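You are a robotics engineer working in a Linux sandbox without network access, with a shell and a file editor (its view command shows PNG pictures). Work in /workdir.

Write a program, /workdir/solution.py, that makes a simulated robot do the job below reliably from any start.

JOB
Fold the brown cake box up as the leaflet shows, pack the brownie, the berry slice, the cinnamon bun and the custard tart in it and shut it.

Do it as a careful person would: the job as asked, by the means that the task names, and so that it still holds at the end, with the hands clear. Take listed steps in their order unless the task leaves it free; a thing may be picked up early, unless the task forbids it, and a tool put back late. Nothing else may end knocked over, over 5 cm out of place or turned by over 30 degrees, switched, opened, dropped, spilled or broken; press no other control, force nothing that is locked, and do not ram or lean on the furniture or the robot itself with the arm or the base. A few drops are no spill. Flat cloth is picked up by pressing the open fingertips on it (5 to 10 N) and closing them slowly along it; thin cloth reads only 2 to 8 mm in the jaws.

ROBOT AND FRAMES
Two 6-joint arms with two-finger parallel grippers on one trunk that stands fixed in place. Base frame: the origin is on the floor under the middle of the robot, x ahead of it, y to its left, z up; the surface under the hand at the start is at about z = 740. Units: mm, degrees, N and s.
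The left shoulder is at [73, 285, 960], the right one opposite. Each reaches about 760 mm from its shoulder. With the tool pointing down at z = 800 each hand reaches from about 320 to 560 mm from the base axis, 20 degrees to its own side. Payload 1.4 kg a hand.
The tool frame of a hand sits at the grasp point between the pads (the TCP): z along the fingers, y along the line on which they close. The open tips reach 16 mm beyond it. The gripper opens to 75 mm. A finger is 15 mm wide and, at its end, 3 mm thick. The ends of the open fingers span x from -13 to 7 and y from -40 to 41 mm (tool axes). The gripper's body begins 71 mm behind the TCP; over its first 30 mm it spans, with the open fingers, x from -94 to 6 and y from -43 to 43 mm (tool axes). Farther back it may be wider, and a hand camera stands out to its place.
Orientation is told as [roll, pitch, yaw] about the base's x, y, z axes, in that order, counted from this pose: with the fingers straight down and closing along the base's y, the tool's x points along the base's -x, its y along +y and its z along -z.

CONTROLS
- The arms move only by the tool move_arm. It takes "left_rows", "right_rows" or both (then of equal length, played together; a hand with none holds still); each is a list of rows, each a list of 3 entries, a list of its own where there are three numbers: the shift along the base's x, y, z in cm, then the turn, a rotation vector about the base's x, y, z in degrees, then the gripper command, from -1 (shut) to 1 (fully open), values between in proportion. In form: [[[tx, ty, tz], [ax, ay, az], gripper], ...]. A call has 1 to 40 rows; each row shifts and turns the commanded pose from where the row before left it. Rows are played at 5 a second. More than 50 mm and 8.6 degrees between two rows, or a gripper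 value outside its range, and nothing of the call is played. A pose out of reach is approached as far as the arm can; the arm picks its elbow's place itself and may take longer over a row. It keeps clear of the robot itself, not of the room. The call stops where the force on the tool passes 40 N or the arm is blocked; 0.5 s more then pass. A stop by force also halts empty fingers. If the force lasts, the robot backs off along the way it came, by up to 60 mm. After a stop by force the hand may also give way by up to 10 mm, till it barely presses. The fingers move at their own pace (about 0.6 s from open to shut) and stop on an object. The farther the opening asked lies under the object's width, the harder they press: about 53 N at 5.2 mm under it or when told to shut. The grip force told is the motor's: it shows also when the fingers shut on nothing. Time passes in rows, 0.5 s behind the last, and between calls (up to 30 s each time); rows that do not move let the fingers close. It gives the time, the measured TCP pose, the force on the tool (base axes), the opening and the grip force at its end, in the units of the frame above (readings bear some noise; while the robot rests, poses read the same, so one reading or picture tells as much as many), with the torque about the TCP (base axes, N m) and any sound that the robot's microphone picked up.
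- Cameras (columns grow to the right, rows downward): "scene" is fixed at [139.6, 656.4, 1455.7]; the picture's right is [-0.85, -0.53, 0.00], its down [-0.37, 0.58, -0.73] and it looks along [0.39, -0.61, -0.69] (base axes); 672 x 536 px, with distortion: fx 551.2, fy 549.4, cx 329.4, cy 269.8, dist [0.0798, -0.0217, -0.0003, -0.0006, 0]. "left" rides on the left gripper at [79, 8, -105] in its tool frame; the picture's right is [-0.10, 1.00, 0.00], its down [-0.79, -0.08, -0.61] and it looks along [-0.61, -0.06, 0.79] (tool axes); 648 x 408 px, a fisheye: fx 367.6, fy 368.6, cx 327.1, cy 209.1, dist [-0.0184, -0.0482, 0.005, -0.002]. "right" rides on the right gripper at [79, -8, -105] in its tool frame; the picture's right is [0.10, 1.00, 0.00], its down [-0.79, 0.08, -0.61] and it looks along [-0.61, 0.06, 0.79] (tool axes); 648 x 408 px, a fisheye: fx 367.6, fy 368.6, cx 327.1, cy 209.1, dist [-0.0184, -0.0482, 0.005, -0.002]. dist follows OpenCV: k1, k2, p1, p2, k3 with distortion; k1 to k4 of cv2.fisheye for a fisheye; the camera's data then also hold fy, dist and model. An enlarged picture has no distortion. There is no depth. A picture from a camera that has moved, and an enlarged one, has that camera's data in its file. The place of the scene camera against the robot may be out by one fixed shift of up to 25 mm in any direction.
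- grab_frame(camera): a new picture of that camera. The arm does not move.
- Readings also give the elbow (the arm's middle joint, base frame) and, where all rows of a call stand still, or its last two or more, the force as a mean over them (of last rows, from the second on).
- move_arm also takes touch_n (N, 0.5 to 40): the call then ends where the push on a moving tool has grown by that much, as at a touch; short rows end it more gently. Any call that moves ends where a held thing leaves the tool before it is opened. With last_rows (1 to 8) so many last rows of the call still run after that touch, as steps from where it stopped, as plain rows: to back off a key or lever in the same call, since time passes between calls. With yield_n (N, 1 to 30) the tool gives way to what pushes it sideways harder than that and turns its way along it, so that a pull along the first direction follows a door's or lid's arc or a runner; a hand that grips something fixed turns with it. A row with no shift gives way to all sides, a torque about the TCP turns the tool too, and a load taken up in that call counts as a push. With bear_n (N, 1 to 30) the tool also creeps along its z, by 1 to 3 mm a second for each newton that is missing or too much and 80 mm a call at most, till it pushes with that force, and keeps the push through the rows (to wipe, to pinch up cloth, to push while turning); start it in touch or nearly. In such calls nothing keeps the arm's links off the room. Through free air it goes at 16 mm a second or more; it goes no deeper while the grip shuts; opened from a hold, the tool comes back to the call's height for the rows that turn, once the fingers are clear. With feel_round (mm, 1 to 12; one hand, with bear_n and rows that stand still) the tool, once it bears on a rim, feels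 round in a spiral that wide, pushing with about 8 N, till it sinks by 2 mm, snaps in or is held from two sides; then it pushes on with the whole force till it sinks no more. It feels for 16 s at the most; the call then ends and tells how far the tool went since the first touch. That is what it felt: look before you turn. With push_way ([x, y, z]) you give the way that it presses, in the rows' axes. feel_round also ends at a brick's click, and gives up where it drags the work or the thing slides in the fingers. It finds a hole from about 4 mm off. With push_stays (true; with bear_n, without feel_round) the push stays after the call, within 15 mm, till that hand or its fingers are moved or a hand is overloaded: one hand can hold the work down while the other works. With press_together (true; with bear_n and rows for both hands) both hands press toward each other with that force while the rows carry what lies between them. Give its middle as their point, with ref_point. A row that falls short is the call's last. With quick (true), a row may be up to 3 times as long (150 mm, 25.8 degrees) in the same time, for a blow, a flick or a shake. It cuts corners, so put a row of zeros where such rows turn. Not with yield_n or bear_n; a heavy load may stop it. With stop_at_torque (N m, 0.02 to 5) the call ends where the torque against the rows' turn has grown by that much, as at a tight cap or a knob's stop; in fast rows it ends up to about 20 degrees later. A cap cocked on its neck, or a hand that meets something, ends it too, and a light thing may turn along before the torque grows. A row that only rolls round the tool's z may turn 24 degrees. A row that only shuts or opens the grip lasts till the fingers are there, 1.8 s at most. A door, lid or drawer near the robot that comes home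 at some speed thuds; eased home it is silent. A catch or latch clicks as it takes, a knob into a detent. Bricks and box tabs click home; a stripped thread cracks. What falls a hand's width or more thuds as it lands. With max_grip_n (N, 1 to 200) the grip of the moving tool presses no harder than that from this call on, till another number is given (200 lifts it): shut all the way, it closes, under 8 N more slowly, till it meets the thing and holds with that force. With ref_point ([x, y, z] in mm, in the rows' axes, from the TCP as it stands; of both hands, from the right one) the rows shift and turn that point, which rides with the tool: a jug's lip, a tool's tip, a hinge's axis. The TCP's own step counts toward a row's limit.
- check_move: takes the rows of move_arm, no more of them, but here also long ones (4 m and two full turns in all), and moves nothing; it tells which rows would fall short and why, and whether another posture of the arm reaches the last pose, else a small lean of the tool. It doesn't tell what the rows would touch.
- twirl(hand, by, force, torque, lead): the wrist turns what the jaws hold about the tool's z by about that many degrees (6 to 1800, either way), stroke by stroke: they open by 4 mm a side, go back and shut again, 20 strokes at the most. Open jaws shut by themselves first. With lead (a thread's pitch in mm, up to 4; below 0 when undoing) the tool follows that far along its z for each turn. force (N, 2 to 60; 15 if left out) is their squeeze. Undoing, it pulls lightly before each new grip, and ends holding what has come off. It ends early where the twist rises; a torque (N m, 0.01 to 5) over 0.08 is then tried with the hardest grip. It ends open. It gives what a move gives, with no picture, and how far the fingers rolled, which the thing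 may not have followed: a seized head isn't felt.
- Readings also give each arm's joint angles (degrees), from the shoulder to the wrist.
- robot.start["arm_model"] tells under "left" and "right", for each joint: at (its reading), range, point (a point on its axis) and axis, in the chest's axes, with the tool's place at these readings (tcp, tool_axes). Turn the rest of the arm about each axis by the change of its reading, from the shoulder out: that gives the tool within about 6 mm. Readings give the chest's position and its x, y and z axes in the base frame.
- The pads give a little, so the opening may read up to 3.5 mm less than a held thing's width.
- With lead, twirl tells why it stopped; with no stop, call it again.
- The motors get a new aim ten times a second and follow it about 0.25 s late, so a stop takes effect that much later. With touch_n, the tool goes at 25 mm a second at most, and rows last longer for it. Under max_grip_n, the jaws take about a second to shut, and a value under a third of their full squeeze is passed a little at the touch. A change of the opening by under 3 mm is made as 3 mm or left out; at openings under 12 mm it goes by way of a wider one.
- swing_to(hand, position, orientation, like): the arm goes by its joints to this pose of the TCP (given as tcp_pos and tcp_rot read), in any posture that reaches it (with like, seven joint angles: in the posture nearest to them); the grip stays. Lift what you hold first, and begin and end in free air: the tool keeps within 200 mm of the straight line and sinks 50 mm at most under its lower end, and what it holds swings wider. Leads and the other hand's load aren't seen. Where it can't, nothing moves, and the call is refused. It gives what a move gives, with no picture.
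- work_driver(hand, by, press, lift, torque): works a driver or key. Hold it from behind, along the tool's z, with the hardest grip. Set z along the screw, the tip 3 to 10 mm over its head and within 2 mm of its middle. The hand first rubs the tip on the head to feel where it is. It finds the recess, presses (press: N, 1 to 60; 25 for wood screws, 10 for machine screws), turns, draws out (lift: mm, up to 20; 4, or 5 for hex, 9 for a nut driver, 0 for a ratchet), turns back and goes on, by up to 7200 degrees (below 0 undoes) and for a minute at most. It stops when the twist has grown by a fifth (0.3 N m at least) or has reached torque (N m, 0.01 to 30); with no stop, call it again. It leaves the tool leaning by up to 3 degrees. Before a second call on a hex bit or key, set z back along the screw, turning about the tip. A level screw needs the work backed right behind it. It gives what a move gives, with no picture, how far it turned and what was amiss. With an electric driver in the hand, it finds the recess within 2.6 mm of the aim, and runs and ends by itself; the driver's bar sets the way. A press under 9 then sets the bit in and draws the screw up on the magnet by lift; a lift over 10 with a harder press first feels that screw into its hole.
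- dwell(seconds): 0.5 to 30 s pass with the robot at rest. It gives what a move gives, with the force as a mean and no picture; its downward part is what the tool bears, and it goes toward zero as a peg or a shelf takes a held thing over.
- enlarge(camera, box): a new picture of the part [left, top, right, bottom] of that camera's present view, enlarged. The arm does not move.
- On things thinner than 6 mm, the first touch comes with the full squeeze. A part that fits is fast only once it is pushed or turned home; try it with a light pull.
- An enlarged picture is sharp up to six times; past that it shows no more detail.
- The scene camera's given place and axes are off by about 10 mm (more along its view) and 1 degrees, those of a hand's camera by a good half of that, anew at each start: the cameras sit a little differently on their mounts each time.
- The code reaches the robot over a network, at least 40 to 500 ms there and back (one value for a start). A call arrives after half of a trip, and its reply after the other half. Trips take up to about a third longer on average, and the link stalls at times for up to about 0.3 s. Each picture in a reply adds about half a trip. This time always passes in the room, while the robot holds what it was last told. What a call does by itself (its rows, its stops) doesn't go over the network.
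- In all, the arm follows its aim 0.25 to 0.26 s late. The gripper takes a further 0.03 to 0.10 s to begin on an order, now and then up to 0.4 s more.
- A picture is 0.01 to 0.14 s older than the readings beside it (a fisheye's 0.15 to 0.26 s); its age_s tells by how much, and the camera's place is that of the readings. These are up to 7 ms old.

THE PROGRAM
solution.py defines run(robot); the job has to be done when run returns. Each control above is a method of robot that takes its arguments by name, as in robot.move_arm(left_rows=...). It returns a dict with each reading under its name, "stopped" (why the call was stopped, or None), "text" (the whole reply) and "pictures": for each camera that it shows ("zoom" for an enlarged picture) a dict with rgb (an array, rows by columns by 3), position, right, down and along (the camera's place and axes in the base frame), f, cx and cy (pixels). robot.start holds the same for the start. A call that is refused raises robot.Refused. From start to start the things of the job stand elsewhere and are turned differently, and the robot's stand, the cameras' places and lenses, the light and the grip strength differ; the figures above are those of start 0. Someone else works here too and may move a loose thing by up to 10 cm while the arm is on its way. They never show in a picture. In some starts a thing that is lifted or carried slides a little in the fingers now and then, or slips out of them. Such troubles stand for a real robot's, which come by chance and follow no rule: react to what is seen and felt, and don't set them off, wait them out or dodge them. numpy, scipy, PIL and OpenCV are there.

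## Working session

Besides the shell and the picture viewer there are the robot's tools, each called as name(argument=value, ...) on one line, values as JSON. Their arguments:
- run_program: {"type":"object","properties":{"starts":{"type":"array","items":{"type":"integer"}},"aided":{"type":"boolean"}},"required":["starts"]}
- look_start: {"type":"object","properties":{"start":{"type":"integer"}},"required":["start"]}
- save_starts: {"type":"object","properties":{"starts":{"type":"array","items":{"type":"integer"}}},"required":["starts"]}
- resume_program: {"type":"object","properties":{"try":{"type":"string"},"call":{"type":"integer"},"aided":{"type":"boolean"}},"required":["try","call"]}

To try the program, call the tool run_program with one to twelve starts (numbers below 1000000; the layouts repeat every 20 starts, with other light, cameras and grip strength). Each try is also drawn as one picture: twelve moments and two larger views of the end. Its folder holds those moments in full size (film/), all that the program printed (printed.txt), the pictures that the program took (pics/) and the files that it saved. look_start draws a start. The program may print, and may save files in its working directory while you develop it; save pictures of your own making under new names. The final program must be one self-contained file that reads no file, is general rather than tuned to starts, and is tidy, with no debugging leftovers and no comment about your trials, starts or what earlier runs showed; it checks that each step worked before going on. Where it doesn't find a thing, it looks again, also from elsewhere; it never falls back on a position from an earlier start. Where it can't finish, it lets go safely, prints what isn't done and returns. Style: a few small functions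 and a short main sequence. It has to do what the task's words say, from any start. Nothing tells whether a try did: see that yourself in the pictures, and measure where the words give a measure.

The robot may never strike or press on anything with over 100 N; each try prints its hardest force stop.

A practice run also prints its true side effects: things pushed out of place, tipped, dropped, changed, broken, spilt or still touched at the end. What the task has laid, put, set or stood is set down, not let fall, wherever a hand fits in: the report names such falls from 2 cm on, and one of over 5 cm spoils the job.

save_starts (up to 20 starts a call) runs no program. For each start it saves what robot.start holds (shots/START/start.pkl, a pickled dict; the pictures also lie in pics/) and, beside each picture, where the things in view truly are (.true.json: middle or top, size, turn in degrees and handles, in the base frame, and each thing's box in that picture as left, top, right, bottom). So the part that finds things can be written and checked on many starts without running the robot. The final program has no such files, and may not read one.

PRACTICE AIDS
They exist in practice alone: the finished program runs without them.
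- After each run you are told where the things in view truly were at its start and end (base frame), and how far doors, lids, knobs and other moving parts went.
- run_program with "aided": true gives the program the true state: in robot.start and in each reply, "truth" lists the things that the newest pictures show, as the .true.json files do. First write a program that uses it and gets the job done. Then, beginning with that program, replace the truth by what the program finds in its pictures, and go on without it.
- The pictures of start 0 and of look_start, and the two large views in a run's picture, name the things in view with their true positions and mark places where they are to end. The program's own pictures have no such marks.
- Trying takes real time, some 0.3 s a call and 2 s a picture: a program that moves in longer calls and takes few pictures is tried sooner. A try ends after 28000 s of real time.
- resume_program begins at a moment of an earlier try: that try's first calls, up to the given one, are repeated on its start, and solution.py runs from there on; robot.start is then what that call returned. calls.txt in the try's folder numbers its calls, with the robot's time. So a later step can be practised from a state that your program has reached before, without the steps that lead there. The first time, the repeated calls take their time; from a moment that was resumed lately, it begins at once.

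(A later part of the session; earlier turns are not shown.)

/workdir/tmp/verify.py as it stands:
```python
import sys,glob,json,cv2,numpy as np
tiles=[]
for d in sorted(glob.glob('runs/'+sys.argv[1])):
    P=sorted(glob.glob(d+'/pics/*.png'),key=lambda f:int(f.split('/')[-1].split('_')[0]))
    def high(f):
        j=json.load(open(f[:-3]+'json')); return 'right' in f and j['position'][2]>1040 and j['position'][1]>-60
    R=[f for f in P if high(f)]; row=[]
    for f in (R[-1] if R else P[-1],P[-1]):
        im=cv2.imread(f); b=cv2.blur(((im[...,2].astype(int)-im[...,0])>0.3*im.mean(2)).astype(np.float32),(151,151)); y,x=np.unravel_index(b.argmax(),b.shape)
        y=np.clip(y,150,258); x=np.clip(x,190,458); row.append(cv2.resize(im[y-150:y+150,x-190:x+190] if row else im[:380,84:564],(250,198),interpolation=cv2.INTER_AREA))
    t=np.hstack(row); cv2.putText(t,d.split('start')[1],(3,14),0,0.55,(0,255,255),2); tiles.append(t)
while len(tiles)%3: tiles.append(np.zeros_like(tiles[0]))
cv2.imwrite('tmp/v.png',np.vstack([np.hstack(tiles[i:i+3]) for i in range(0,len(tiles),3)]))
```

run_program(starts=[370,371,372,373,374,375,376,377,378,379])

```text
start 370: the program ran to its end; ended at 1387 s after 671 calls; force stops 0; side effects: none; picture: runs/119_start370/film.png
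truly, at the start (base frame, mm): brown cake box middle [368.0, 164.0, 741.0], turned 2.0 degrees; brownie middle [612.0, -214.0, 759.0], turned -116.0 degrees; brown cake box inside top [368.0, 166.0, 743.0], turned 2.0 degrees; berry slice middle [570.0, -293.0, 759.0], turned -122.0 degrees; cinnamon bun middle [529.0, -170.0, 761.0], turned -99.0 degrees; custard tart middle [488.0, -248.0, 759.0], turned -119.0 degrees; brown cake box left front ear middle [260.0, 43.0, 741.0], turned to -0.0 degrees (shut 90.0, open 0.0); brown cake box front wall middle [372.0, 47.0, 741.0], turned to -0.0 degrees (shut 90.0, open 0.0); brown cake box wall top middle [373.0, 18.0, 741.0], turned to -0.0 degrees (shut 90.0, open 0.0); brown cake box left side middle [256.0, 160.0, 741.0], turned to 0.0 degrees (shut 90.0, open 0.0); brown cake box inner wall middle [374.0, -10.0, 741.0], turned to -0.0 degrees (shut 90.0, open 0.0); brown cake box right front ear middle [484.0, 51.0, 741.0], turned to -0.0 degrees (shut 90.0, open 0.0); brown cake box left back ear middle [252.0, 277.0, 741.0], turned to 0.0 degrees (shut 90.0, open 0.0); brown cake box right side middle [480.0, 168.0, 741.0], turned to 0.0 degrees (shut 90.0, open 0.0); brown cake box back wall middle [364.0, 282.0, 741.0], turned to -0.0 degrees (shut 90.0, open 0.0); serving slate middle [550.0, -232.0, 744.0], turned -119.0 degrees
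truly, at the end (base frame, mm): brown cake box left back ear middle [369.0, 199.0, 767.0], turned to 89.5 degrees (shut 90.0, open 0.0)
truly, parts that move: brown cake box left front ear turns from 90 (shut) to 0 (open) degrees: -0 at the start, -0 to 163.3 on the way, 89.6 at the end; brown cake box front wall turns from 90 (shut) to 0 (open) degrees: -0 at the start, -0 to 90.7 on the way, 89.5 at the end; brown cake box wall top turns from 90 (shut) to 0 (open) degrees: -0 at the start, -0 to 98.2 on the way, 84.5 at the end; brown cake box left side turns from 90 (shut) to 0 (open) degrees: 0 at the start, 0 to 131.9 on the way, 89.7 at the end; brown cake box inner wall turns from 90 (shut) to 0 (open) degrees: -0 at the start, -0 to 107.1 on the way, 94.6 at the end; brown cake box right front ear turns from 90 (shut) to 0 (open) degrees: -0 at the start, -24.8 to 162.2 on the way, 89.6 at the end; brown cake box left back ear turns from 90 (shut) to 0 (open) degrees: 0 at the start, 0 to 164 on the way, 89.5 at the end; brown cake box right side turns from 90 (shut) to 0 (open) degrees: 0 at the start, 0 to 149.1 on the way, 89.6 at the end
The box is folded, packed and shut.

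start 371: the program ran to its end; ended at 1482 s after 725 calls; force stops 3, the hardest at 47 N; side effects: none; picture: runs/119_start371/film.png
truly, at the start (base frame, mm): brown cake box middle [282.0, 141.0, 741.0], turned -10.0 degrees; brownie middle [297.0, -278.0, 759.0], turned 138.0 degrees; brown cake box inside top [282.0, 143.0, 743.0], turned -10.0 degrees; berry slice middle [234.0, -215.0, 759.0], turned 132.0 degrees; cinnamon bun middle [363.0, -211.0, 761.0], turned 155.0 degrees; custard tart middle [300.0, -150.0, 759.0], turned 135.0 degrees; brown cake box right side middle [392.0, 121.0, 741.0], turned to 0.0 degrees (shut 90.0, open 0.0); brown cake box front wall middle [261.0, 25.0, 741.0], turned to -0.0 degrees (shut 90.0, open 0.0); brown cake box right front ear middle [372.0, 6.0, 741.0], turned to -0.0 degrees (shut 90.0, open 0.0); brown cake box wall top middle [256.0, -3.0, 741.0], turned to -0.0 degrees (shut 90.0, open 0.0); brown cake box inner wall middle [251.0, -31.0, 741.0], turned to 0.0 degrees (shut 90.0, open 0.0); serving slate middle [298.0, -213.0, 744.0], turned 135.0 degrees; brown cake box left side middle [171.0, 161.0, 741.0], turned to 0.0 degrees (shut 90.0, open 0.0); brown cake box back wall middle [302.0, 256.0, 741.0], turned to -0.0 degrees (shut 90.0, open 0.0); brown cake box left front ear middle [151.0, 45.0, 741.0], turned to -0.0 degrees (shut 90.0, open 0.0); brown cake box right back ear middle [413.0, 236.0, 741.0], turned to 0.0 degrees (shut 90.0, open 0.0)
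truly, at the end (base frame, mm): brown cake box left back ear middle [304.0, 212.0, 767.0], turned to 89.5 degrees (shut 90.0, open 0.0); serving slate middle [298.0, -213.0, 744.0], turned 135.0 degrees; brown cake box back wall middle [361.0, 222.0, 767.0], turned to 87.7 degrees (shut 90.0, open 0.0)
truly, parts that move: brown cake box right side turns from 90 (shut) to 0 (open) degrees: 0 at the start, 0 to 147.8 on the way, 89.6 at the end; brown cake box front wall turns from 90 (shut) to 0 (open) degrees: -0 at the start, -0 to 90.8 on the way, 89.5 at the end; brown cake box right front ear turns from 90 (shut) to 0 (open) degrees: -0 at the start, -20.6 to 164 on the way, 89.6 at the end; brown cake box wall top turns from 90 (shut) to 0 (open) degrees: -0 at the start, -0 to 97.9 on the way, 83.3 at the end; brown cake box inner wall turns from 90 (shut) to 0 (open) degrees: 0 at the start, 0 to 109.2 on the way, 95.8 at the end; brown cake box left side turns from 90 (shut) to 0 (open) degrees: 0 at the start, 0 to 135.6 on the way, 89.6 at the end; brown cake box back wall turns from 90 (shut) to 0 (open) degrees: -0 at the start, -2 to 90.5 on the way, 87.7 at the end; brown cake box left front ear turns from 90 (shut) to 0 (open) degrees: -0 at the start, -2.1 to 163.3 on the way, 89.6 at the end
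Another try to raise the right side wall: the left hand ran into something.
Another try to crease the right side wall: the left hand ran into something.
Another try to pack a cake: the cake is not in the hand.
The box is folded, packed and shut.

start 372: the program ran to its end; ended at 1380 s after 678 calls; force stops 1, the hardest at 40 N; side effects: none; picture: runs/119_start372/film.png
truly, at the start (base frame, mm): brown cake box middle [398.0, 190.0, 741.0], turned -8.0 degrees; brownie middle [411.0, -222.0, 759.0], turned 86.0 degrees; brown cake box inside top [398.0, 192.0, 743.0], turned -8.0 degrees; berry slice middle [421.0, -134.0, 759.0], turned 80.0 degrees; cinnamon bun middle [505.0, -232.0, 761.0], turned 103.0 degrees; custard tart middle [513.0, -145.0, 759.0], turned 83.0 degrees; serving slate middle [462.0, -183.0, 744.0], turned 83.0 degrees; brown cake box left front ear middle [270.0, 90.0, 741.0], turned to -0.0 degrees (shut 90.0, open 0.0); brown cake box front wall middle [381.0, 74.0, 741.0], turned to -0.0 degrees (shut 90.0, open 0.0); brown cake box wall top middle [377.0, 45.0, 741.0], turned to -0.0 degrees (shut 90.0, open 0.0); brown cake box inner wall middle [373.0, 17.0, 741.0], turned to 0.0 degrees (shut 90.0, open 0.0); brown cake box left side middle [287.0, 206.0, 741.0], turned to 0.0 degrees (shut 90.0, open 0.0); brown cake box right front ear middle [492.0, 57.0, 741.0], turned to -0.0 degrees (shut 90.0, open 0.0); brown cake box right side middle [509.0, 174.0, 741.0], turned to 0.0 degrees (shut 90.0, open 0.0); brown cake box left back ear middle [305.0, 322.0, 741.0], turned to 0.0 degrees (shut 90.0, open 0.0); brown cake box back wall middle [415.0, 306.0, 741.0], turned to -0.0 degrees (shut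 90.0, open 0.0)
truly, at the end (base frame, mm): brown cake box left back ear middle [362.0, 189.0, 767.0], turned to 89.5 degrees (shut 90.0, open 0.0)
truly, parts that move: brown cake box left front ear turns from 90 (shut) to 0 (open) degrees: -0 at the start, -0 to 162.7 on the way, 89.6 at the end; brown cake box front wall turns from 90 (shut) to 0 (open) degrees: -0 at the start, -0 to 90.6 on the way, 89.5 at the end; brown cake box wall top turns from 90 (shut) to 0 (open) degrees: -0 at the start, -0 to 97.9 on the way, 84.7 at the end; brown cake box inner wall turns from 90 (shut) to 0 (open) degrees: 0 at the start, 0 to 108.7 on the way, 94.4 at the end; brown cake box left side turns from 90 (shut) to 0 (open) degrees: 0 at the start, 0 to 133.1 on the way, 89.9 at the end; brown cake box right front ear turns from 90 (shut) to 0 (open) degrees: -0 at the start, -23.6 to 163.3 on the way, 89.6 at the end; brown cake box right side turns from 90 (shut) to 0 (open) degrees: 0 at the start, 0 to 148.7 on the way, 89.6 at the end; brown cake box left back ear turns from 90 (shut) to 0 (open) degrees: 0 at the start, 0 to 165.2 on the way, 89.5 at the end
Another try to raise the right side wall: the left hand ran into something.
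Another try to pack a cake: the cake is not in the hand.
Another try to pack a cake: the brownie is not where it was.
The box is folded, packed and shut.

start 373: the program ran to its end; ended at 1281 s after 562 calls; force stops 0; side effects: none; picture: runs/119_start373/film.png
truly, at the start (base frame, mm): brown cake box middle [431.0, 239.0, 741.0], turned 26.0 degrees; brownie middle [615.0, -184.0, 759.0], turned 179.0 degrees; brown cake box inside top [430.0, 240.0, 743.0], turned 26.0 degrees; berry slice middle [526.0, -178.0, 759.0], turned 173.0 degrees; cinnamon bun middle [621.0, -90.0, 761.0], turned -164.0 degrees; custard tart middle [533.0, -86.0, 759.0], turned 176.0 degrees; brown cake box left side middle [330.0, 189.0, 741.0], turned to 0.0 degrees (shut 90.0, open 0.0); brown cake box left front ear middle [382.0, 84.0, 741.0], turned to -0.0 degrees (shut 90.0, open 0.0); brown cake box left back ear middle [279.0, 294.0, 741.0], turned to 0.0 degrees (shut 90.0, open 0.0); brown cake box front wall middle [482.0, 133.0, 741.0], turned to -0.0 degrees (shut 90.0, open 0.0); brown cake box wall top middle [495.0, 107.0, 741.0], turned to -0.0 degrees (shut 90.0, open 0.0); brown cake box inner wall middle [508.0, 82.0, 741.0], turned to -0.0 degrees (shut 90.0, open 0.0); brown cake box back wall middle [379.0, 344.0, 741.0], turned to -0.0 degrees (shut 90.0, open 0.0); brown cake box right side middle [532.0, 288.0, 741.0], turned to 0.0 degrees (shut 90.0, open 0.0); brown cake box left lid wing middle [237.0, 403.0, 741.0], turned to 0.0 degrees (shut 90.0, open 0.0); brown cake box right front ear middle [583.0, 182.0, 741.0], turned to -0.0 degrees (shut 90.0, open 0.0)
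truly, at the end (base frame, mm): cinnamon bun middle [621.0, -90.0, 761.0], turned -164.0 degrees; brown cake box left back ear middle [365.0, 195.0, 767.0], turned to 89.5 degrees (shut 90.0, open 0.0)
truly, parts that move: brown cake box left side turns from 90 (shut) to 0 (open) degrees: 0 at the start, 0 to 131.3 on the way, 89.6 at the end; brown cake box left front ear turns from 90 (shut) to 0 (open) degrees: -0 at the start, -0 to 163.8 on the way, 89.6 at the end; brown cake box left back ear turns from 90 (shut) to 0 (open) degrees: 0 at the start, 0 to 162.6 on the way, 89.5 at the end; brown cake box front wall turns from 90 (shut) to 0 (open) degrees: -0 at the start, -0 to 90.6 on the way, 89.5 at the end; brown cake box wall top turns from 90 (shut) to 0 (open) degrees: -0 at the start, -0 to 98.1 on the way, 85.5 at the end; brown cake box inner wall turns from 90 (shut) to 0 (open) degrees: -0 at the start, -0 to 109 on the way, 93.7 at the end; brown cake box back wall turns from 90 (shut) to 0 (open) degrees: -0 at the start, -1.8 to 90.5 on the way, 87.7 at the end; brown cake box right side turns from 90 (shut) to 0 (open) degrees: 0 at the start, 0 to 149.3 on the way, 89.6 at the end
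The box is folded, packed and shut.

start 374: the program ran to its end; ended at 1212 s after 606 calls; force stops 0; side effects: none; picture: runs/119_start374/film.png
truly, at the start (base frame, mm): brown cake box middle [407.0, 114.0, 741.0], turned 32.0 degrees; brownie middle [585.0, -319.0, 759.0], turned 25.0 degrees; brown cake box inside top [406.0, 115.0, 743.0], turned 32.0 degrees; berry slice middle [667.0, -284.0, 759.0], turned 19.0 degrees; cinnamon bun middle [622.0, -405.0, 761.0], turned 42.0 degrees; custard tart middle [703.0, -370.0, 759.0], turned 22.0 degrees; brown cake box left side middle [312.0, 55.0, 741.0], turned to 0.0 degrees (shut 90.0, open 0.0); brown cake box left front ear middle [374.0, -45.0, 741.0], turned to -0.0 degrees (shut 90.0, open 0.0); brown cake box left back ear middle [250.0, 154.0, 741.0], turned to 0.0 degrees (shut 90.0, open 0.0); brown cake box front wall middle [469.0, 14.0, 741.0], turned to -0.0 degrees (shut 90.0, open 0.0); brown cake box wall top middle [484.0, -11.0, 741.0], turned to -0.0 degrees (shut 90.0, open 0.0); brown cake box back wall middle [345.0, 213.0, 741.0], turned to -0.0 degrees (shut 90.0, open 0.0); brown cake box inner wall middle [499.0, -35.0, 741.0], turned to -0.0 degrees (shut 90.0, open 0.0); brown cake box left lid wing middle [198.0, 258.0, 741.0], turned to 0.0 degrees (shut 90.0, open 0.0); brown cake box right side middle [502.0, 173.0, 741.0], turned to -0.0 degrees (shut 90.0, open 0.0); brown cake box lid middle [286.0, 309.0, 741.0], turned to -0.0 degrees (shut 90.0, open 0.0)
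truly, at the end (base frame, mm): brown cake box left back ear middle [349.0, 201.0, 767.0], turned to 89.5 degrees (shut 90.0, open 0.0)
truly, parts that move: brown cake box left side turns from 90 (shut) to 0 (open) degrees: 0 at the start, 0 to 134.6 on the way, 90.3 at the end; brown cake box left front ear turns from 90 (shut) to 0 (open) degrees: -0 at the start, -0.8 to 163.5 on the way, 89.6 at the end; brown cake box left back ear turns from 90 (shut) to 0 (open) degrees: 0 at the start, -0.7 to 165.2 on the way, 89.5 at the end; brown cake box front wall turns from 90 (shut) to 0 (open) degrees: -0 at the start, -0 to 90.8 on the way, 89.5 at the end; brown cake box wall top turns from 90 (shut) to 0 (open) degrees: -0 at the start, -0 to 98.1 on the way, 86.1 at the end; brown cake box back wall turns from 90 (shut) to 0 (open) degrees: -0 at the start, -1.7 to 90.5 on the way, 87.7 at the end; brown cake box inner wall turns from 90 (shut) to 0 (open) degrees: -0 at the start, -0 to 109 on the way, 93.1 at the end; brown cake box left lid wing turns from 90 (shut) to 0 (open) degrees: 0 at the start, 0 to 172 on the way, 95.5 at the end
The box is folded, packed and shut.

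start 375: the program ran to its end; ended at 1614 s after 744 calls; force stops 6, the hardest at 52 N; side effects: cinnamon bun broken; picture: runs/119_start375/film.png
truly, at the start (base frame, mm): brown cake box middle [407.0, 178.0, 741.0], turned 9.0 degrees; brownie middle [573.0, -217.0, 759.0], turned 178.0 degrees; brown cake box inside top [407.0, 180.0, 743.0], turned 9.0 degrees; berry slice middle [484.0, -211.0, 759.0], turned 172.0 degrees; cinnamon bun middle [579.0, -124.0, 761.0], turned -165.0 degrees; custard tart middle [491.0, -119.0, 759.0], turned 175.0 degrees; brown cake box left side middle [297.0, 161.0, 741.0], turned to 0.0 degrees (shut 90.0, open 0.0); brown cake box left front ear middle [315.0, 45.0, 741.0], turned to -0.0 degrees (shut 90.0, open 0.0); brown cake box front wall middle [425.0, 62.0, 741.0], turned to -0.0 degrees (shut 90.0, open 0.0); brown cake box wall top middle [430.0, 34.0, 741.0], turned to -0.0 degrees (shut 90.0, open 0.0); brown cake box left back ear middle [279.0, 276.0, 741.0], turned to 0.0 degrees (shut 90.0, open 0.0); brown cake box inner wall middle [434.0, 6.0, 741.0], turned to 0.0 degrees (shut 90.0, open 0.0); brown cake box back wall middle [389.0, 294.0, 741.0], turned to -0.0 degrees (shut 90.0, open 0.0); brown cake box right side middle [518.0, 196.0, 741.0], turned to 0.0 degrees (shut 90.0, open 0.0); brown cake box right front ear middle [536.0, 80.0, 741.0], turned to -0.0 degrees (shut 90.0, open 0.0); brown cake box right back ear middle [500.0, 311.0, 741.0], turned to 0.0 degrees (shut 90.0, open 0.0)
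truly, at the end (base frame, mm): brown cake box middle [382.0, 81.0, 741.0], turned -26.0 degrees; brown cake box left back ear middle [369.0, 186.0, 767.0], turned to 89.5 degrees (shut 90.0, open 0.0)
truly, parts that move: brown cake box left side turns from 90 (shut) to 0 (open) degrees: 0 at the start, 0 to 129.8 on the way, 89.6 at the end; brown cake box left front ear turns from 90 (shut) to 0 (open) degrees: -0 at the start, -0 to 162.5 on the way, 89.6 at the end; brown cake box front wall turns from 90 (shut) to 0 (open) degrees: -0 at the start, -0 to 90.6 on the way, 89.5 at the end; brown cake box wall top turns from 90 (shut) to 0 (open) degrees: -0 at the start, -0 to 96.8 on the way, 82.2 at the end; brown cake box left back ear turns from 90 (shut) to 0 (open) degrees: 0 at the start, 0 to 162 on the way, 89.5 at the end; brown cake box inner wall turns from 90 (shut) to 0 (open) degrees: 0 at the start, 0 to 109.8 on the way, 96.9 at the end; brown cake box back wall turns from 90 (shut) to 0 (open) degrees: -0 at the start, -1.2 to 90.5 on the way, 87.7 at the end; brown cake box right side turns from 90 (shut) to 0 (open) degrees: 0 at the start, 0 to 150 on the way, 89.6 at the end
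Another try to raise the right side wall: the left hand ran into something.
Another try to raise the right side wall: the left hand ran into something.
Another try to raise the right side wall: the left hand ran into something.
Another try to raise the right side wall: the left hand ran into something.
Another try to raise the right side wall: the left hand ran into something.
Another try to raise the right side wall: the left hand ran into something.
The box is folded, packed and shut.

start 376: the program ran to its end; ended at 1460 s after 711 calls; force stops 0; side effects: cinnamon bun broken; brownie broken; custard tart was let fall 4 cm into its place; picture: runs/119_start376/film.png
truly, at the start (base frame, mm): brown cake box middle [338.0, 130.0, 741.0], turned -20.0 degrees; brownie middle [301.0, -254.0, 759.0], turned 14.0 degrees; brown cake box inside top [339.0, 131.0, 743.0], turned -20.0 degrees; berry slice middle [388.0, -236.0, 759.0], turned 8.0 degrees; cinnamon bun middle [320.0, -346.0, 761.0], turned 31.0 degrees; custard tart middle [406.0, -327.0, 759.0], turned 11.0 degrees; brown cake box wall top middle [289.0, -8.0, 741.0], turned to -0.0 degrees (shut 90.0, open 0.0); brown cake box front wall middle [299.0, 19.0, 741.0], turned to -0.0 degrees (shut 90.0, open 0.0); brown cake box inner wall middle [280.0, -35.0, 741.0], turned to 0.0 degrees (shut 90.0, open 0.0); serving slate middle [354.0, -290.0, 744.0], turned 11.0 degrees; brown cake box left front ear middle [193.0, 57.0, 741.0], turned to -0.0 degrees (shut 90.0, open 0.0); brown cake box right front ear middle [404.0, -19.0, 741.0], turned to -0.0 degrees (shut 90.0, open 0.0); brown cake box left side middle [233.0, 168.0, 741.0], turned to 0.0 degrees (shut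 90.0, open 0.0); brown cake box right side middle [444.0, 92.0, 741.0], turned to 0.0 degrees (shut 90.0, open 0.0); brown cake box back wall middle [378.0, 240.0, 741.0], turned to -0.0 degrees (shut 90.0, open 0.0); brown cake box left back ear middle [272.0, 277.0, 741.0], turned to 0.0 degrees (shut 90.0, open 0.0)
truly, at the end (base frame, mm): serving slate middle [354.0, -290.0, 744.0], turned 11.0 degrees; brown cake box left back ear middle [363.0, 190.0, 767.0], turned to 89.5 degrees (shut 90.0, open 0.0)
truly, parts that move: brown cake box wall top turns from 90 (shut) to 0 (open) degrees: -0 at the start, -0 to 98.3 on the way, 83.9 at the end; brown cake box front wall turns from 90 (shut) to 0 (open) degrees: -0 at the start, -0 to 90.6 on the way, 89.5 at the end; brown cake box inner wall turns from 90 (shut) to 0 (open) degrees: 0 at the start, 0 to 108.6 on the way, 95.2 at the end; brown cake box left front ear turns from 90 (shut) to 0 (open) degrees: -0 at the start, -0 to 164.6 on the way, 89.6 at the end; brown cake box right front ear turns from 90 (shut) to 0 (open) degrees: -0 at the start, -24.1 to 164.5 on the way, 89.6 at the end; brown cake box left side turns from 90 (shut) to 0 (open) degrees: 0 at the start, 0 to 132.7 on the way, 90.3 at the end; brown cake box right side turns from 90 (shut) to 0 (open) degrees: 0 at the start, 0 to 148.9 on the way, 89.6 at the end; brown cake box back wall turns from 90 (shut) to 0 (open) degrees: -0 at the start, -2 to 90.5 on the way, 87.7 at the end
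Another try to pack a cake: the cake is not in the hand.
Another try to pack a cake: the cake is not in the hand.
Another try to pack a cake: the berry slice is not where it was.
The box is folded, packed and shut.

start 377: the program ran to its end; ended at 1485 s after 709 calls; force stops 2, the hardest at 46 N; side effects: none; picture: runs/119_start377/film.png
truly, at the start (base frame, mm): brown cake box middle [431.0, 278.0, 741.0], turned -24.0 degrees; brownie middle [533.0, -55.0, 759.0], turned -95.0 degrees; brown cake box inside top [432.0, 279.0, 743.0], turned -24.0 degrees; berry slice middle [521.0, -143.0, 759.0], turned -101.0 degrees; cinnamon bun middle [440.0, -42.0, 761.0], turned -78.0 degrees; custard tart middle [429.0, -130.0, 759.0], turned -98.0 degrees; brown cake box left front ear middle [281.0, 217.0, 741.0], turned to -0.0 degrees (shut 90.0, open 0.0); brown cake box inner wall middle [359.0, 119.0, 741.0], turned to 0.0 degrees (shut 90.0, open 0.0); brown cake box wall top middle [371.0, 145.0, 741.0], turned to -0.0 degrees (shut 90.0, open 0.0); brown cake box front wall middle [383.0, 171.0, 741.0], turned to -0.0 degrees (shut 90.0, open 0.0); brown cake box left side middle [329.0, 324.0, 741.0], turned to 0.0 degrees (shut 90.0, open 0.0); brown cake box right front ear middle [484.0, 124.0, 741.0], turned to -0.0 degrees (shut 90.0, open 0.0); brown cake box right side middle [533.0, 231.0, 741.0], turned to 0.0 degrees (shut 90.0, open 0.0); brown cake box left back ear middle [378.0, 430.0, 741.0], turned to 0.0 degrees (shut 90.0, open 0.0); brown cake box back wall middle [480.0, 384.0, 741.0], turned to -0.0 degrees (shut 90.0, open 0.0); serving slate middle [481.0, -93.0, 744.0], turned -98.0 degrees
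truly, at the end (base frame, mm): brown cake box back wall middle [412.0, 222.0, 767.0], turned to 87.7 degrees (shut 90.0, open 0.0); brown cake box left lid wing middle [301.0, 179.0, 769.0], turned to 96.2 degrees (shut 90.0, open 0.0); brown cake box left side middle [293.0, 178.0, 767.0], turned to 90.5 degrees (shut 90.0, open 0.0)
truly, parts that move: brown cake box left front ear turns from 90 (shut) to 0 (open) degrees: -0 at the start, -0 to 163.1 on the way, 89.6 at the end; brown cake box inner wall turns from 90 (shut) to 0 (open) degrees: 0 at the start, 0 to 107.8 on the way, 96.8 at the end; brown cake box wall top turns from 90 (shut) to 0 (open) degrees: -0 at the start, -0 to 98.3 on the way, 82.3 at the end; brown cake box front wall turns from 90 (shut) to 0 (open) degrees: -0 at the start, -0 to 90.7 on the way, 89.5 at the end; brown cake box left side turns from 90 (shut) to 0 (open) degrees: 0 at the start, 0 to 131.1 on the way, 90.5 at the end; brown cake box right front ear turns from 90 (shut) to 0 (open) degrees: -0 at the start, -25.1 to 160.6 on the way, 89.6 at the end; brown cake box right side turns from 90 (shut) to 0 (open) degrees: 0 at the start, 0 to 149.2 on the way, 89.6 at the end; brown cake box left back ear turns from 90 (shut) to 0 (open) degrees: 0 at the start, 0 to 165.9 on the way, 89.5 at the end
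Another try to raise the left side wall: the left hand ran into something.
The box is folded, packed and shut.

start 378: the program ran to its end; ended at 1415 s after 663 calls; force stops 1, the hardest at 47 N; side effects: none; picture: runs/119_start378/film.png
truly, at the start (base frame, mm): brown cake box middle [376.0, 256.0, 741.0], turned 8.0 degrees; brownie middle [597.0, -202.0, 759.0], turned -157.0 degrees; brown cake box inside top [376.0, 258.0, 743.0], turned 8.0 degrees; berry slice middle [513.0, -233.0, 759.0], turned -163.0 degrees; cinnamon bun middle [564.0, -114.0, 761.0], turned -140.0 degrees; custard tart middle [482.0, -145.0, 759.0], turned -160.0 degrees; brown cake box front wall middle [392.0, 140.0, 741.0], turned to -0.0 degrees (shut 90.0, open 0.0); brown cake box wall top middle [396.0, 111.0, 741.0], turned to -0.0 degrees (shut 90.0, open 0.0); brown cake box left front ear middle [281.0, 124.0, 741.0], turned to -0.0 degrees (shut 90.0, open 0.0); brown cake box inner wall middle [400.0, 83.0, 741.0], turned to 0.0 degrees (shut 90.0, open 0.0); brown cake box left side middle [265.0, 241.0, 741.0], turned to 0.0 degrees (shut 90.0, open 0.0); brown cake box right front ear middle [503.0, 155.0, 741.0], turned to -0.0 degrees (shut 90.0, open 0.0); brown cake box right side middle [487.0, 271.0, 741.0], turned to 0.0 degrees (shut 90.0, open 0.0); brown cake box back wall middle [360.0, 372.0, 741.0], turned to -0.0 degrees (shut 90.0, open 0.0); brown cake box left back ear middle [249.0, 356.0, 741.0], turned to 0.0 degrees (shut 90.0, open 0.0); brown cake box right back ear middle [471.0, 387.0, 741.0], turned to 0.0 degrees (shut 90.0, open 0.0)
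truly, at the end (base frame, mm): brown cake box left back ear middle [351.0, 193.0, 767.0], turned to 89.5 degrees (shut 90.0, open 0.0)
truly, parts that move: brown cake box front wall turns from 90 (shut) to 0 (open) degrees: -0 at the start, -0 to 90.6 on the way, 89.5 at the end; brown cake box wall top turns from 90 (shut) to 0 (open) degrees: -0 at the start, -0 to 97.3 on the way, 83.6 at the end; brown cake box left front ear turns from 90 (shut) to 0 (open) degrees: -0 at the start, -0 to 163.7 on the way, 89.6 at the end; brown cake box inner wall turns from 90 (shut) to 0 (open) degrees: 0 at the start, 0 to 109.7 on the way, 95.6 at the end; brown cake box left side turns from 90 (shut) to 0 (open) degrees: 0 at the start, 0 to 127.8 on the way, 89.6 at the end; brown cake box right front ear turns from 90 (shut) to 0 (open) degrees: -0 at the start, -26.2 to 164.1 on the way, 89.6 at the end; brown cake box right side turns from 90 (shut) to 0 (open) degrees: 0 at the start, 0 to 149.5 on the way, 89.6 at the end; brown cake box back wall turns from 90 (shut) to 0 (open) degrees: -0 at the start, -1.6 to 90.5 on the way, 87.7 at the end
Another try to raise the right side wall: the left hand ran into something.
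The box is folded, packed and shut.

start 379: the program ran to its end; ended at 1152 s after 579 calls; force stops 0; side effects: none; picture: runs/119_start379/film.png
truly, at the start (base frame, mm): brown cake box middle [423.0, 152.0, 741.0], turned 28.0 degrees; brownie middle [651.0, -125.0, 759.0], turned -81.0 degrees; brown cake box inside top [422.0, 153.0, 743.0], turned 28.0 degrees; berry slice middle [662.0, -214.0, 759.0], turned -87.0 degrees; cinnamon bun middle [558.0, -136.0, 761.0], turned -64.0 degrees; custard tart middle [569.0, -224.0, 759.0], turned -84.0 degrees; brown cake box left side middle [324.0, 99.0, 741.0], turned to 0.0 degrees (shut 90.0, open 0.0); brown cake box left back ear middle [269.0, 202.0, 741.0], turned to 0.0 degrees (shut 90.0, open 0.0); brown cake box left front ear middle [379.0, -5.0, 741.0], turned to -0.0 degrees (shut 90.0, open 0.0); brown cake box back wall middle [368.0, 255.0, 741.0], turned to -0.0 degrees (shut 90.0, open 0.0); brown cake box inner wall middle [504.0, -3.0, 741.0], turned to -0.0 degrees (shut 90.0, open 0.0); brown cake box front wall middle [478.0, 48.0, 741.0], turned to -0.0 degrees (shut 90.0, open 0.0); brown cake box wall top middle [491.0, 23.0, 741.0], turned to -0.0 degrees (shut 90.0, open 0.0); brown cake box left lid wing middle [224.0, 310.0, 741.0], turned to 0.0 degrees (shut 90.0, open 0.0); serving slate middle [610.0, -175.0, 744.0], turned -84.0 degrees; brown cake box lid middle [315.0, 354.0, 741.0], turned to 0.0 degrees (shut 90.0, open 0.0)
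truly, at the end (base frame, mm): 
truly, parts that move: brown cake box left side turns from 90 (shut) to 0 (open) degrees: 0 at the start, 0 to 133.4 on the way, 90.4 at the end; brown cake box left back ear turns from 90 (shut) to 0 (open) degrees: 0 at the start, 0 to 167 on the way, 89.5 at the end; brown cake box left front ear turns from 90 (shut) to 0 (open) degrees: -0 at the start, -0 to 163.8 on the way, 89.6 at the end; brown cake box back wall turns from 90 (shut) to 0 (open) degrees: -0 at the start, -2 to 90.5 on the way, 87.7 at the end; brown cake box inner wall turns from 90 (shut) to 0 (open) degrees: -0 at the start, -0 to 109 on the way, 96.2 at the end; brown cake box front wall turns from 90 (shut) to 0 (open) degrees: -0 at the start, -0 to 90.8 on the way, 89.5 at the end; brown cake box wall top turns from 90 (shut) to 0 (open) degrees: -0 at the start, -0 to 98.1 on the way, 82.9 at the end; brown cake box left lid wing turns from 90 (shut) to 0 (open) degrees: 0 at the start, 0 to 172 on the way, 96.1 at the end
The box is folded, packed and shut.
```

```bash
cd /workdir && ls runs | tail -15 && python3 tmp/verify.py '119_*'; cat d3/cakes.py
```

```text
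116_start368
116_start369
117_start366
118_start360
118_start366
119_start370
119_start371
119_start372
119_start373
119_start374
119_start375
119_start376
119_start377
119_start378
119_start379


# ---------------------------------------------------------------- the cakes

CAKES = {'brownie': (52, 52), 'berry slice': (58, 46), 'cinnamon bun': (50,), 'custard tart': (54,)}
HUES = {'brownie': (0.57, 1), 'berry slice': (1, 99), 'cinnamon bun': (0.1, 0.57), 'custard tart': (0.1, 0.57)}
SLOTS = np.array([(-35, 36), (35, 36), (-35, -32), (35, -32)])
LEANS = (25, 30, 20, 35, 40, 44, 10, 0)
FOOT, CARRIED = TABLE + 7, TABLE + 63


def cake_colours(view):
    """At the height of the cakes' tops: the redness; a hue that glare does not change, 0 for grey; and what may be card."""
    (pic, camera), grid = view, GRID + 24 * Z
    red, green, blue = np.moveaxis(top_view([view], grid), 2, 0)
    hue = np.nan_to_num((red - green) / np.maximum(red - blue, 0.01)) * (red**2 - green**2 > 0.105 * np.minimum(red, 1)**2)
    hue[(sample(pic['grey'], project(pic, apply(inv(camera), grid))) > 243) & (blue > 0.8 * red)] = 1.4  # icing, in glare
    return red, hue, (hue < 0.57) & (blue > 0.5 * red)


def cake_top(colours, name, near, box):
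    """Where, about that point, the colours are those of a cake's top."""
    (red, hue, card), (low, high), off = colours, HUES[name], np.linalg.norm(GRID - near, axis=2)
    top = (hue > low) & (hue <= high) & (off < 30 + 10 * len(CAKES[name])) & (red > 0.6 * np.median(red[off < 15]))
    return grown(grown(top & ~(card & (np.abs(apply(inv(box), near)[:2]).max() < 125)), 1), -2)


def find_cakes(view, box, likely):
    """For each cake that a picture shows well: how steeply it is seen, its name, and the frame under it with x along its longer side."""
    red, hue, card = colours = cake_colours(view)
    yellow = grown(cv2.blur(((hue > 0.1) & (hue < 0.37) & ~card).astype(float), (13, 13)) > 0.25, 3)
    for (name, (low, high)), where in zip(HUES.items(), (likely, likely, likely & ~yellow, likely & yellow)):
        share = cv2.blur(((hue > low) & (hue <= high) & ~card).astype(float), (13, 13)) * where
        for patch in sorted(patches(share > 0.6), key=lambda patch: -share[patch].max())[:3]:
            near = GRID[patch & (share > share[patch].max() - 0.02)].mean(0)
            top, steep = cake_top(colours, name, near, box), unit(view[1][:3, 3] - near - 24 * Z)[2]
            if steep > 0.7 and top.any() and np.isfinite(red[np.linalg.norm(GRID - near, axis=2) < 28]).all():
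                frame, half = frame_round(GRID[patches(top)[0]])
                if np.abs(np.sort(2 * half + 17 - 4 * len(CAKES[name])) - sorted(CAKES[name])).max() < 13:
                    yield steep, name, at_height(frame, FOOT) @ pose(R=rot(Z, 90 * (half[1] > half[0])))
                    break


def cake_shift(view, name, cake):
    """How far a cake lies from this frame, told by the outline of its top, of a round one by the far half; None if it is not about there."""
    (pic, camera), half = view, np.array(CAKES[name]) / 2
    sight, n = unit((cake - camera)[:3, 3] + 22 * Z), np.array([rot(Z, a) @ X for a in range(5, 360, 10)])
    n = n[(n @ cake[:3, :3].T @ sight > -0.24) | (len(half) > 1)]
    P = n * (half if len(half) == 1 else (half / np.abs(n[:, :2])).min(1, keepdims=True)) + (17 if name == 'cinnamon bun' else 21) * Z
    shifts = (GRID[:37, :37] - GRID[18, 18]).reshape(-1, 3) / 2
    inner, outer = (np.log(sample(pic['colour'], project(pic, apply(inv(camera), apply(cake, P + d * n) + shifts[:, None]))) + 10) for d in (-2.5, 2.5))
    score = np.minimum(np.abs(inner - outer).max(2) / 0.6 + 5 * np.ptp(inner - outer, axis=2), 1).mean(1) - (shifts @ sight / 80)**2
    if score.max() > np.clip(-1.35 * sight[2], 0.6, 0.85):
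        return shifts[score > score.max() - 0.04].mean(0)


def overlook_tracks(middle, box, angles):
    """Looks down past the fingertips at a point of the table."""
    out = unit([middle[0] - 60, middle[1] + 300, 0])
    for tilt, far, turn in product((0, 12, 24), (350, 300), (-90, 90, -60, 60, -30, 30, 0)):
        way = unit(np.tan(np.radians(tilt)) * out - Z)
        eye = tool_pose([*middle, TABLE + 25] - far * way, way, rot(Z, turn) @ -out)
        yield (tilt, far, turn), [[(eye @ pose(TIP, rot(Y, 26)) @ pose([-79, 0, 105]), 75)]]


def seek_cakes(rig):
    """Looks into the box and at the slate, and then round about, till it has seen all four cakes."""
    box, slate, found, rig.cakes = rig.belief.box()[:2, 3], rig.slate[:2, 3], [], {}
    likely = (np.linalg.norm(GRID[:, :, None, :2] - [box, slate], axis=3).min(2) < 230) & (GRID[..., 0] > rig.table_edge + 20)
    for middle in (box, slate, (box + slate) / 2, box - [40, 30], *(slate + way for way in ([0, -110], [110, 0], [-110, 0], [0, 110])), box + [60, -120]):
        tracks = partial(overlook_tracks, middle)
        room, key, _ = roomiest(choices(rig, 'right', tracks), other_arm(rig, 'right'))
        if room > 6:
            go_to(rig, 'right', tracks, key)
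            rig.look('right', spans=(0, 130) if middle is box else (0,))
            found += find_cakes(rig.view, rig.belief.box(), likely)
            rig.cakes = {name: frame for _, name, frame in sorted(found, key=lambda cake: cake[0])}
            noted_cakes([rig.view], None, rig.cakes)  # DEBUG
        if len(rig.cakes) == len(CAKES) and (middle is not box or not loose_cakes(rig)):
            rig.food = cake_solids(rig, CAKES)
            return
    raise Trouble('a cake is not found')


def cake_solids(rig, names):
    return [block([-27, -27, 0], [27, 27, 27], rig.cakes[name]) for name in names]


def slot_offsets(rig, name):
    """How far a cake lies from each of the four places in the box."""
    return np.abs(apply(inv(rig.belief.box()), rig.cakes[name][:3, 3])[:2] - SLOTS).max(1)


def loose_cakes(rig):
    return [name for name in CAKES if slot_offsets(rig, name).min() > 13]


def cake_grasp(lean):
    return back(tool_pose(16 * Z, rot(Y, -lean) @ -Z, -X), -8)


def slot_frame(box, slot):
    return box @ pose([*slot, CARD + 2], rot(Z, 90))


def put_tracks(slot, leans, box, angles):
    for lean in leans:
        put = slot_frame(box, slot)
        yield lean, [[(T @ cake_grasp(lean), 0) for T in (at_height(put, CARRIED), put)]]


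def packing_room(rig, box):
    return min(room_for(rig, 'right', [partial(put_tracks, slot, (25, 30) if slot[1] > 0 else (40,))], (), box) for slot in SLOTS)


def pack_tracks(name, cake, slot, box, angles):
    """Takes a cake, carries it low and level, or else tipping it a little, and sets it down at that place in the box."""
    size, put = CAKES[name], slot_frame(box, slot)
    for tip, lean, turn in product((0, 12), LEANS, (0, 180, 90, 270) if len(size) > 1 else range(0, 360, 30)):
        take, grasps = cake @ pose(R=rot(Z, turn)), [cake_grasp(a) for a in np.linspace(lean - tip, lean, 9)]
        way, T = [(B @ grasp, 0) for B, grasp in zip(between(at_height(take, CARRIED), at_height(put, CARRIED), 9), grasps)], take @ grasps[0]
        yield (lean, turn, tip), ([(above(back(T, 60), 25), 75), (above(T, 35), 75), (T, 75)], way, [(put @ grasps[-1], 0)])


def reach_cake(rig, name, tracks, key):
    """Comes to a cake, with a last look from just over it. Gives the rest of the track."""
    cake, state = rig.cakes[name], (rig.belief.box(), rig.belief.angles())
    go_to(rig, 'right', partial(tracks, cake), key)
    follow(rig, 'right', dict(tracks(cake, *state))[key][0][1:2], step=15, wait=2)
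    pic, camera = rig.picture('right')
    shift, across = cake_shift((pic, camera(rig.belief.mean)), name, cake), rig.tool('right')[:3, 1]
    noted_cakes([(pic, camera(rig.belief.mean))], None, {name: cake}); print('  %s off' % name, None if shift is None else shift[:2] @ (cake[:3, :3] @ rot(Z, key[1]))[:2, :2], key)  # DEBUG
    if shift is None or np.linalg.norm(shift) > 22 or abs(shift @ across) > 13:
        raise Trouble(f'the {name} is not where it was')
    come, *rest = dict(tracks(pose((shift + shift @ across * across) / 2) @ cake, *state))[key]
    rig.settle('right', come[1][0], 1.2)
    follow(rig, 'right', come[2:], step=8)
    if rig.push('right')[2] < -8:
        raise Trouble('a finger has come down on something')
    rig.settle('right', come[2][0], 1.5)
    return rest


def hold_gently(rig, force):
    """Closes the fingers on a cake in small steps, so that they cannot overrun, till they press with this force. Gives their opening."""
    while rig.last['right_gripper_force'] < force:
        if rig.opening['right'] < 33:
            raise Trouble('the cake is not in the hand')
        rig.grip('right', rig.opening['right'] - 3.2, wait=2)
        if force < 1: tell(rig, 'right', 'more')  # DEBUG
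    if force > 1: tell(rig, 'right', 'grip')  # DEBUG
    return rig.opening['right']


def move_cake(rig, way, put):
    """Lifts the cake that lies between the fingers, carries it along these poses and sets it down."""
    for force, poses, pace, within in ((1.3, way[:1], 10, np.inf), (0.35, way[1:], 25, 1.2), (0.35, [above(put, 9)], 8, 1.5)):
        opening = hold_gently(rig, force)
        follow(rig, 'right', [(T, opening) for T in poses], step=pace, turn=5)
        rig.settle('right', poses[-1], within)
        if pace == 25 and SPOIL and SPOIL.pop(): raise Trouble('spoilt on purpose')  # DEBUG
    rig.play({'right': [(above(rig.command['right'], -7), opening)]}, step=3)
    tell(rig, 'right', 'put')  # DEBUG
    rig.grip('right', opening + 13, wait=5)
    follow(rig, 'right', [(way[-1], opening + 13)], step=10)


def pack_cake(rig):
    """Packs the loose cake that is easiest to bring to the next free place."""
    loose, plans = loose_cakes(rig), []
    for name in [name for name in loose if slot_offsets(rig, name).min() < 45] or loose:
        free = np.all([slot_offsets(rig, other) > 54 for other in CAKES if other != name], axis=0)
        rig.food = cake_solids(rig, set(loose) - {name})
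        for slot in SLOTS[free][:1]:
            room, key, _ = roomiest(choices(rig, 'right', partial(pack_tracks, name, rig.cakes[name], slot)), other_arm(rig, 'right'), 15)
            plans.append((room, name, key, slot))
    name, key, slot = needs_room(max(plans, key=lambda plan: plan[0], default=[-np.inf]))
    on_slate = np.abs(apply(inv(rig.slate), rig.cakes[name][:3, 3])[:2]).max() < 95
    way, [(put, _)] = reach_cake(rig, name, lambda cake, *state: pack_tracks(name, cake, slot, *state), key)
    way, taken = [T for T, _ in way], rig.tool('right')
    try:
        move_cake(rig, way, put if on_slate else above(put, 7))
    except Trouble:
        move_cake(rig, way[:1] * 2, taken)  # a cake that is still in the hand goes back to its place
        raise


def pack_cakes(rig):
    for _ in range(14):
        try:
            if 'right' in rig.busy or packing_room(rig, rig.belief.box()) < 0:
                shift_box(rig, (370, 80, -25), partial(packing_room, rig))
            seek_cakes(rig)
            if not loose_cakes(rig):
                in_box(); print('    seen:', *[apply(inv(rig.belief.box()), c[:3, 3])[:2].round() for c in rig.cakes.values()])  # DEBUG
                return
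            pack_cake(rig)
        except Trouble as trouble:
            print(f'Another try to pack a cake: {trouble}.')
            let_go(rig)
    raise Trouble('could not pack the cakes')
```

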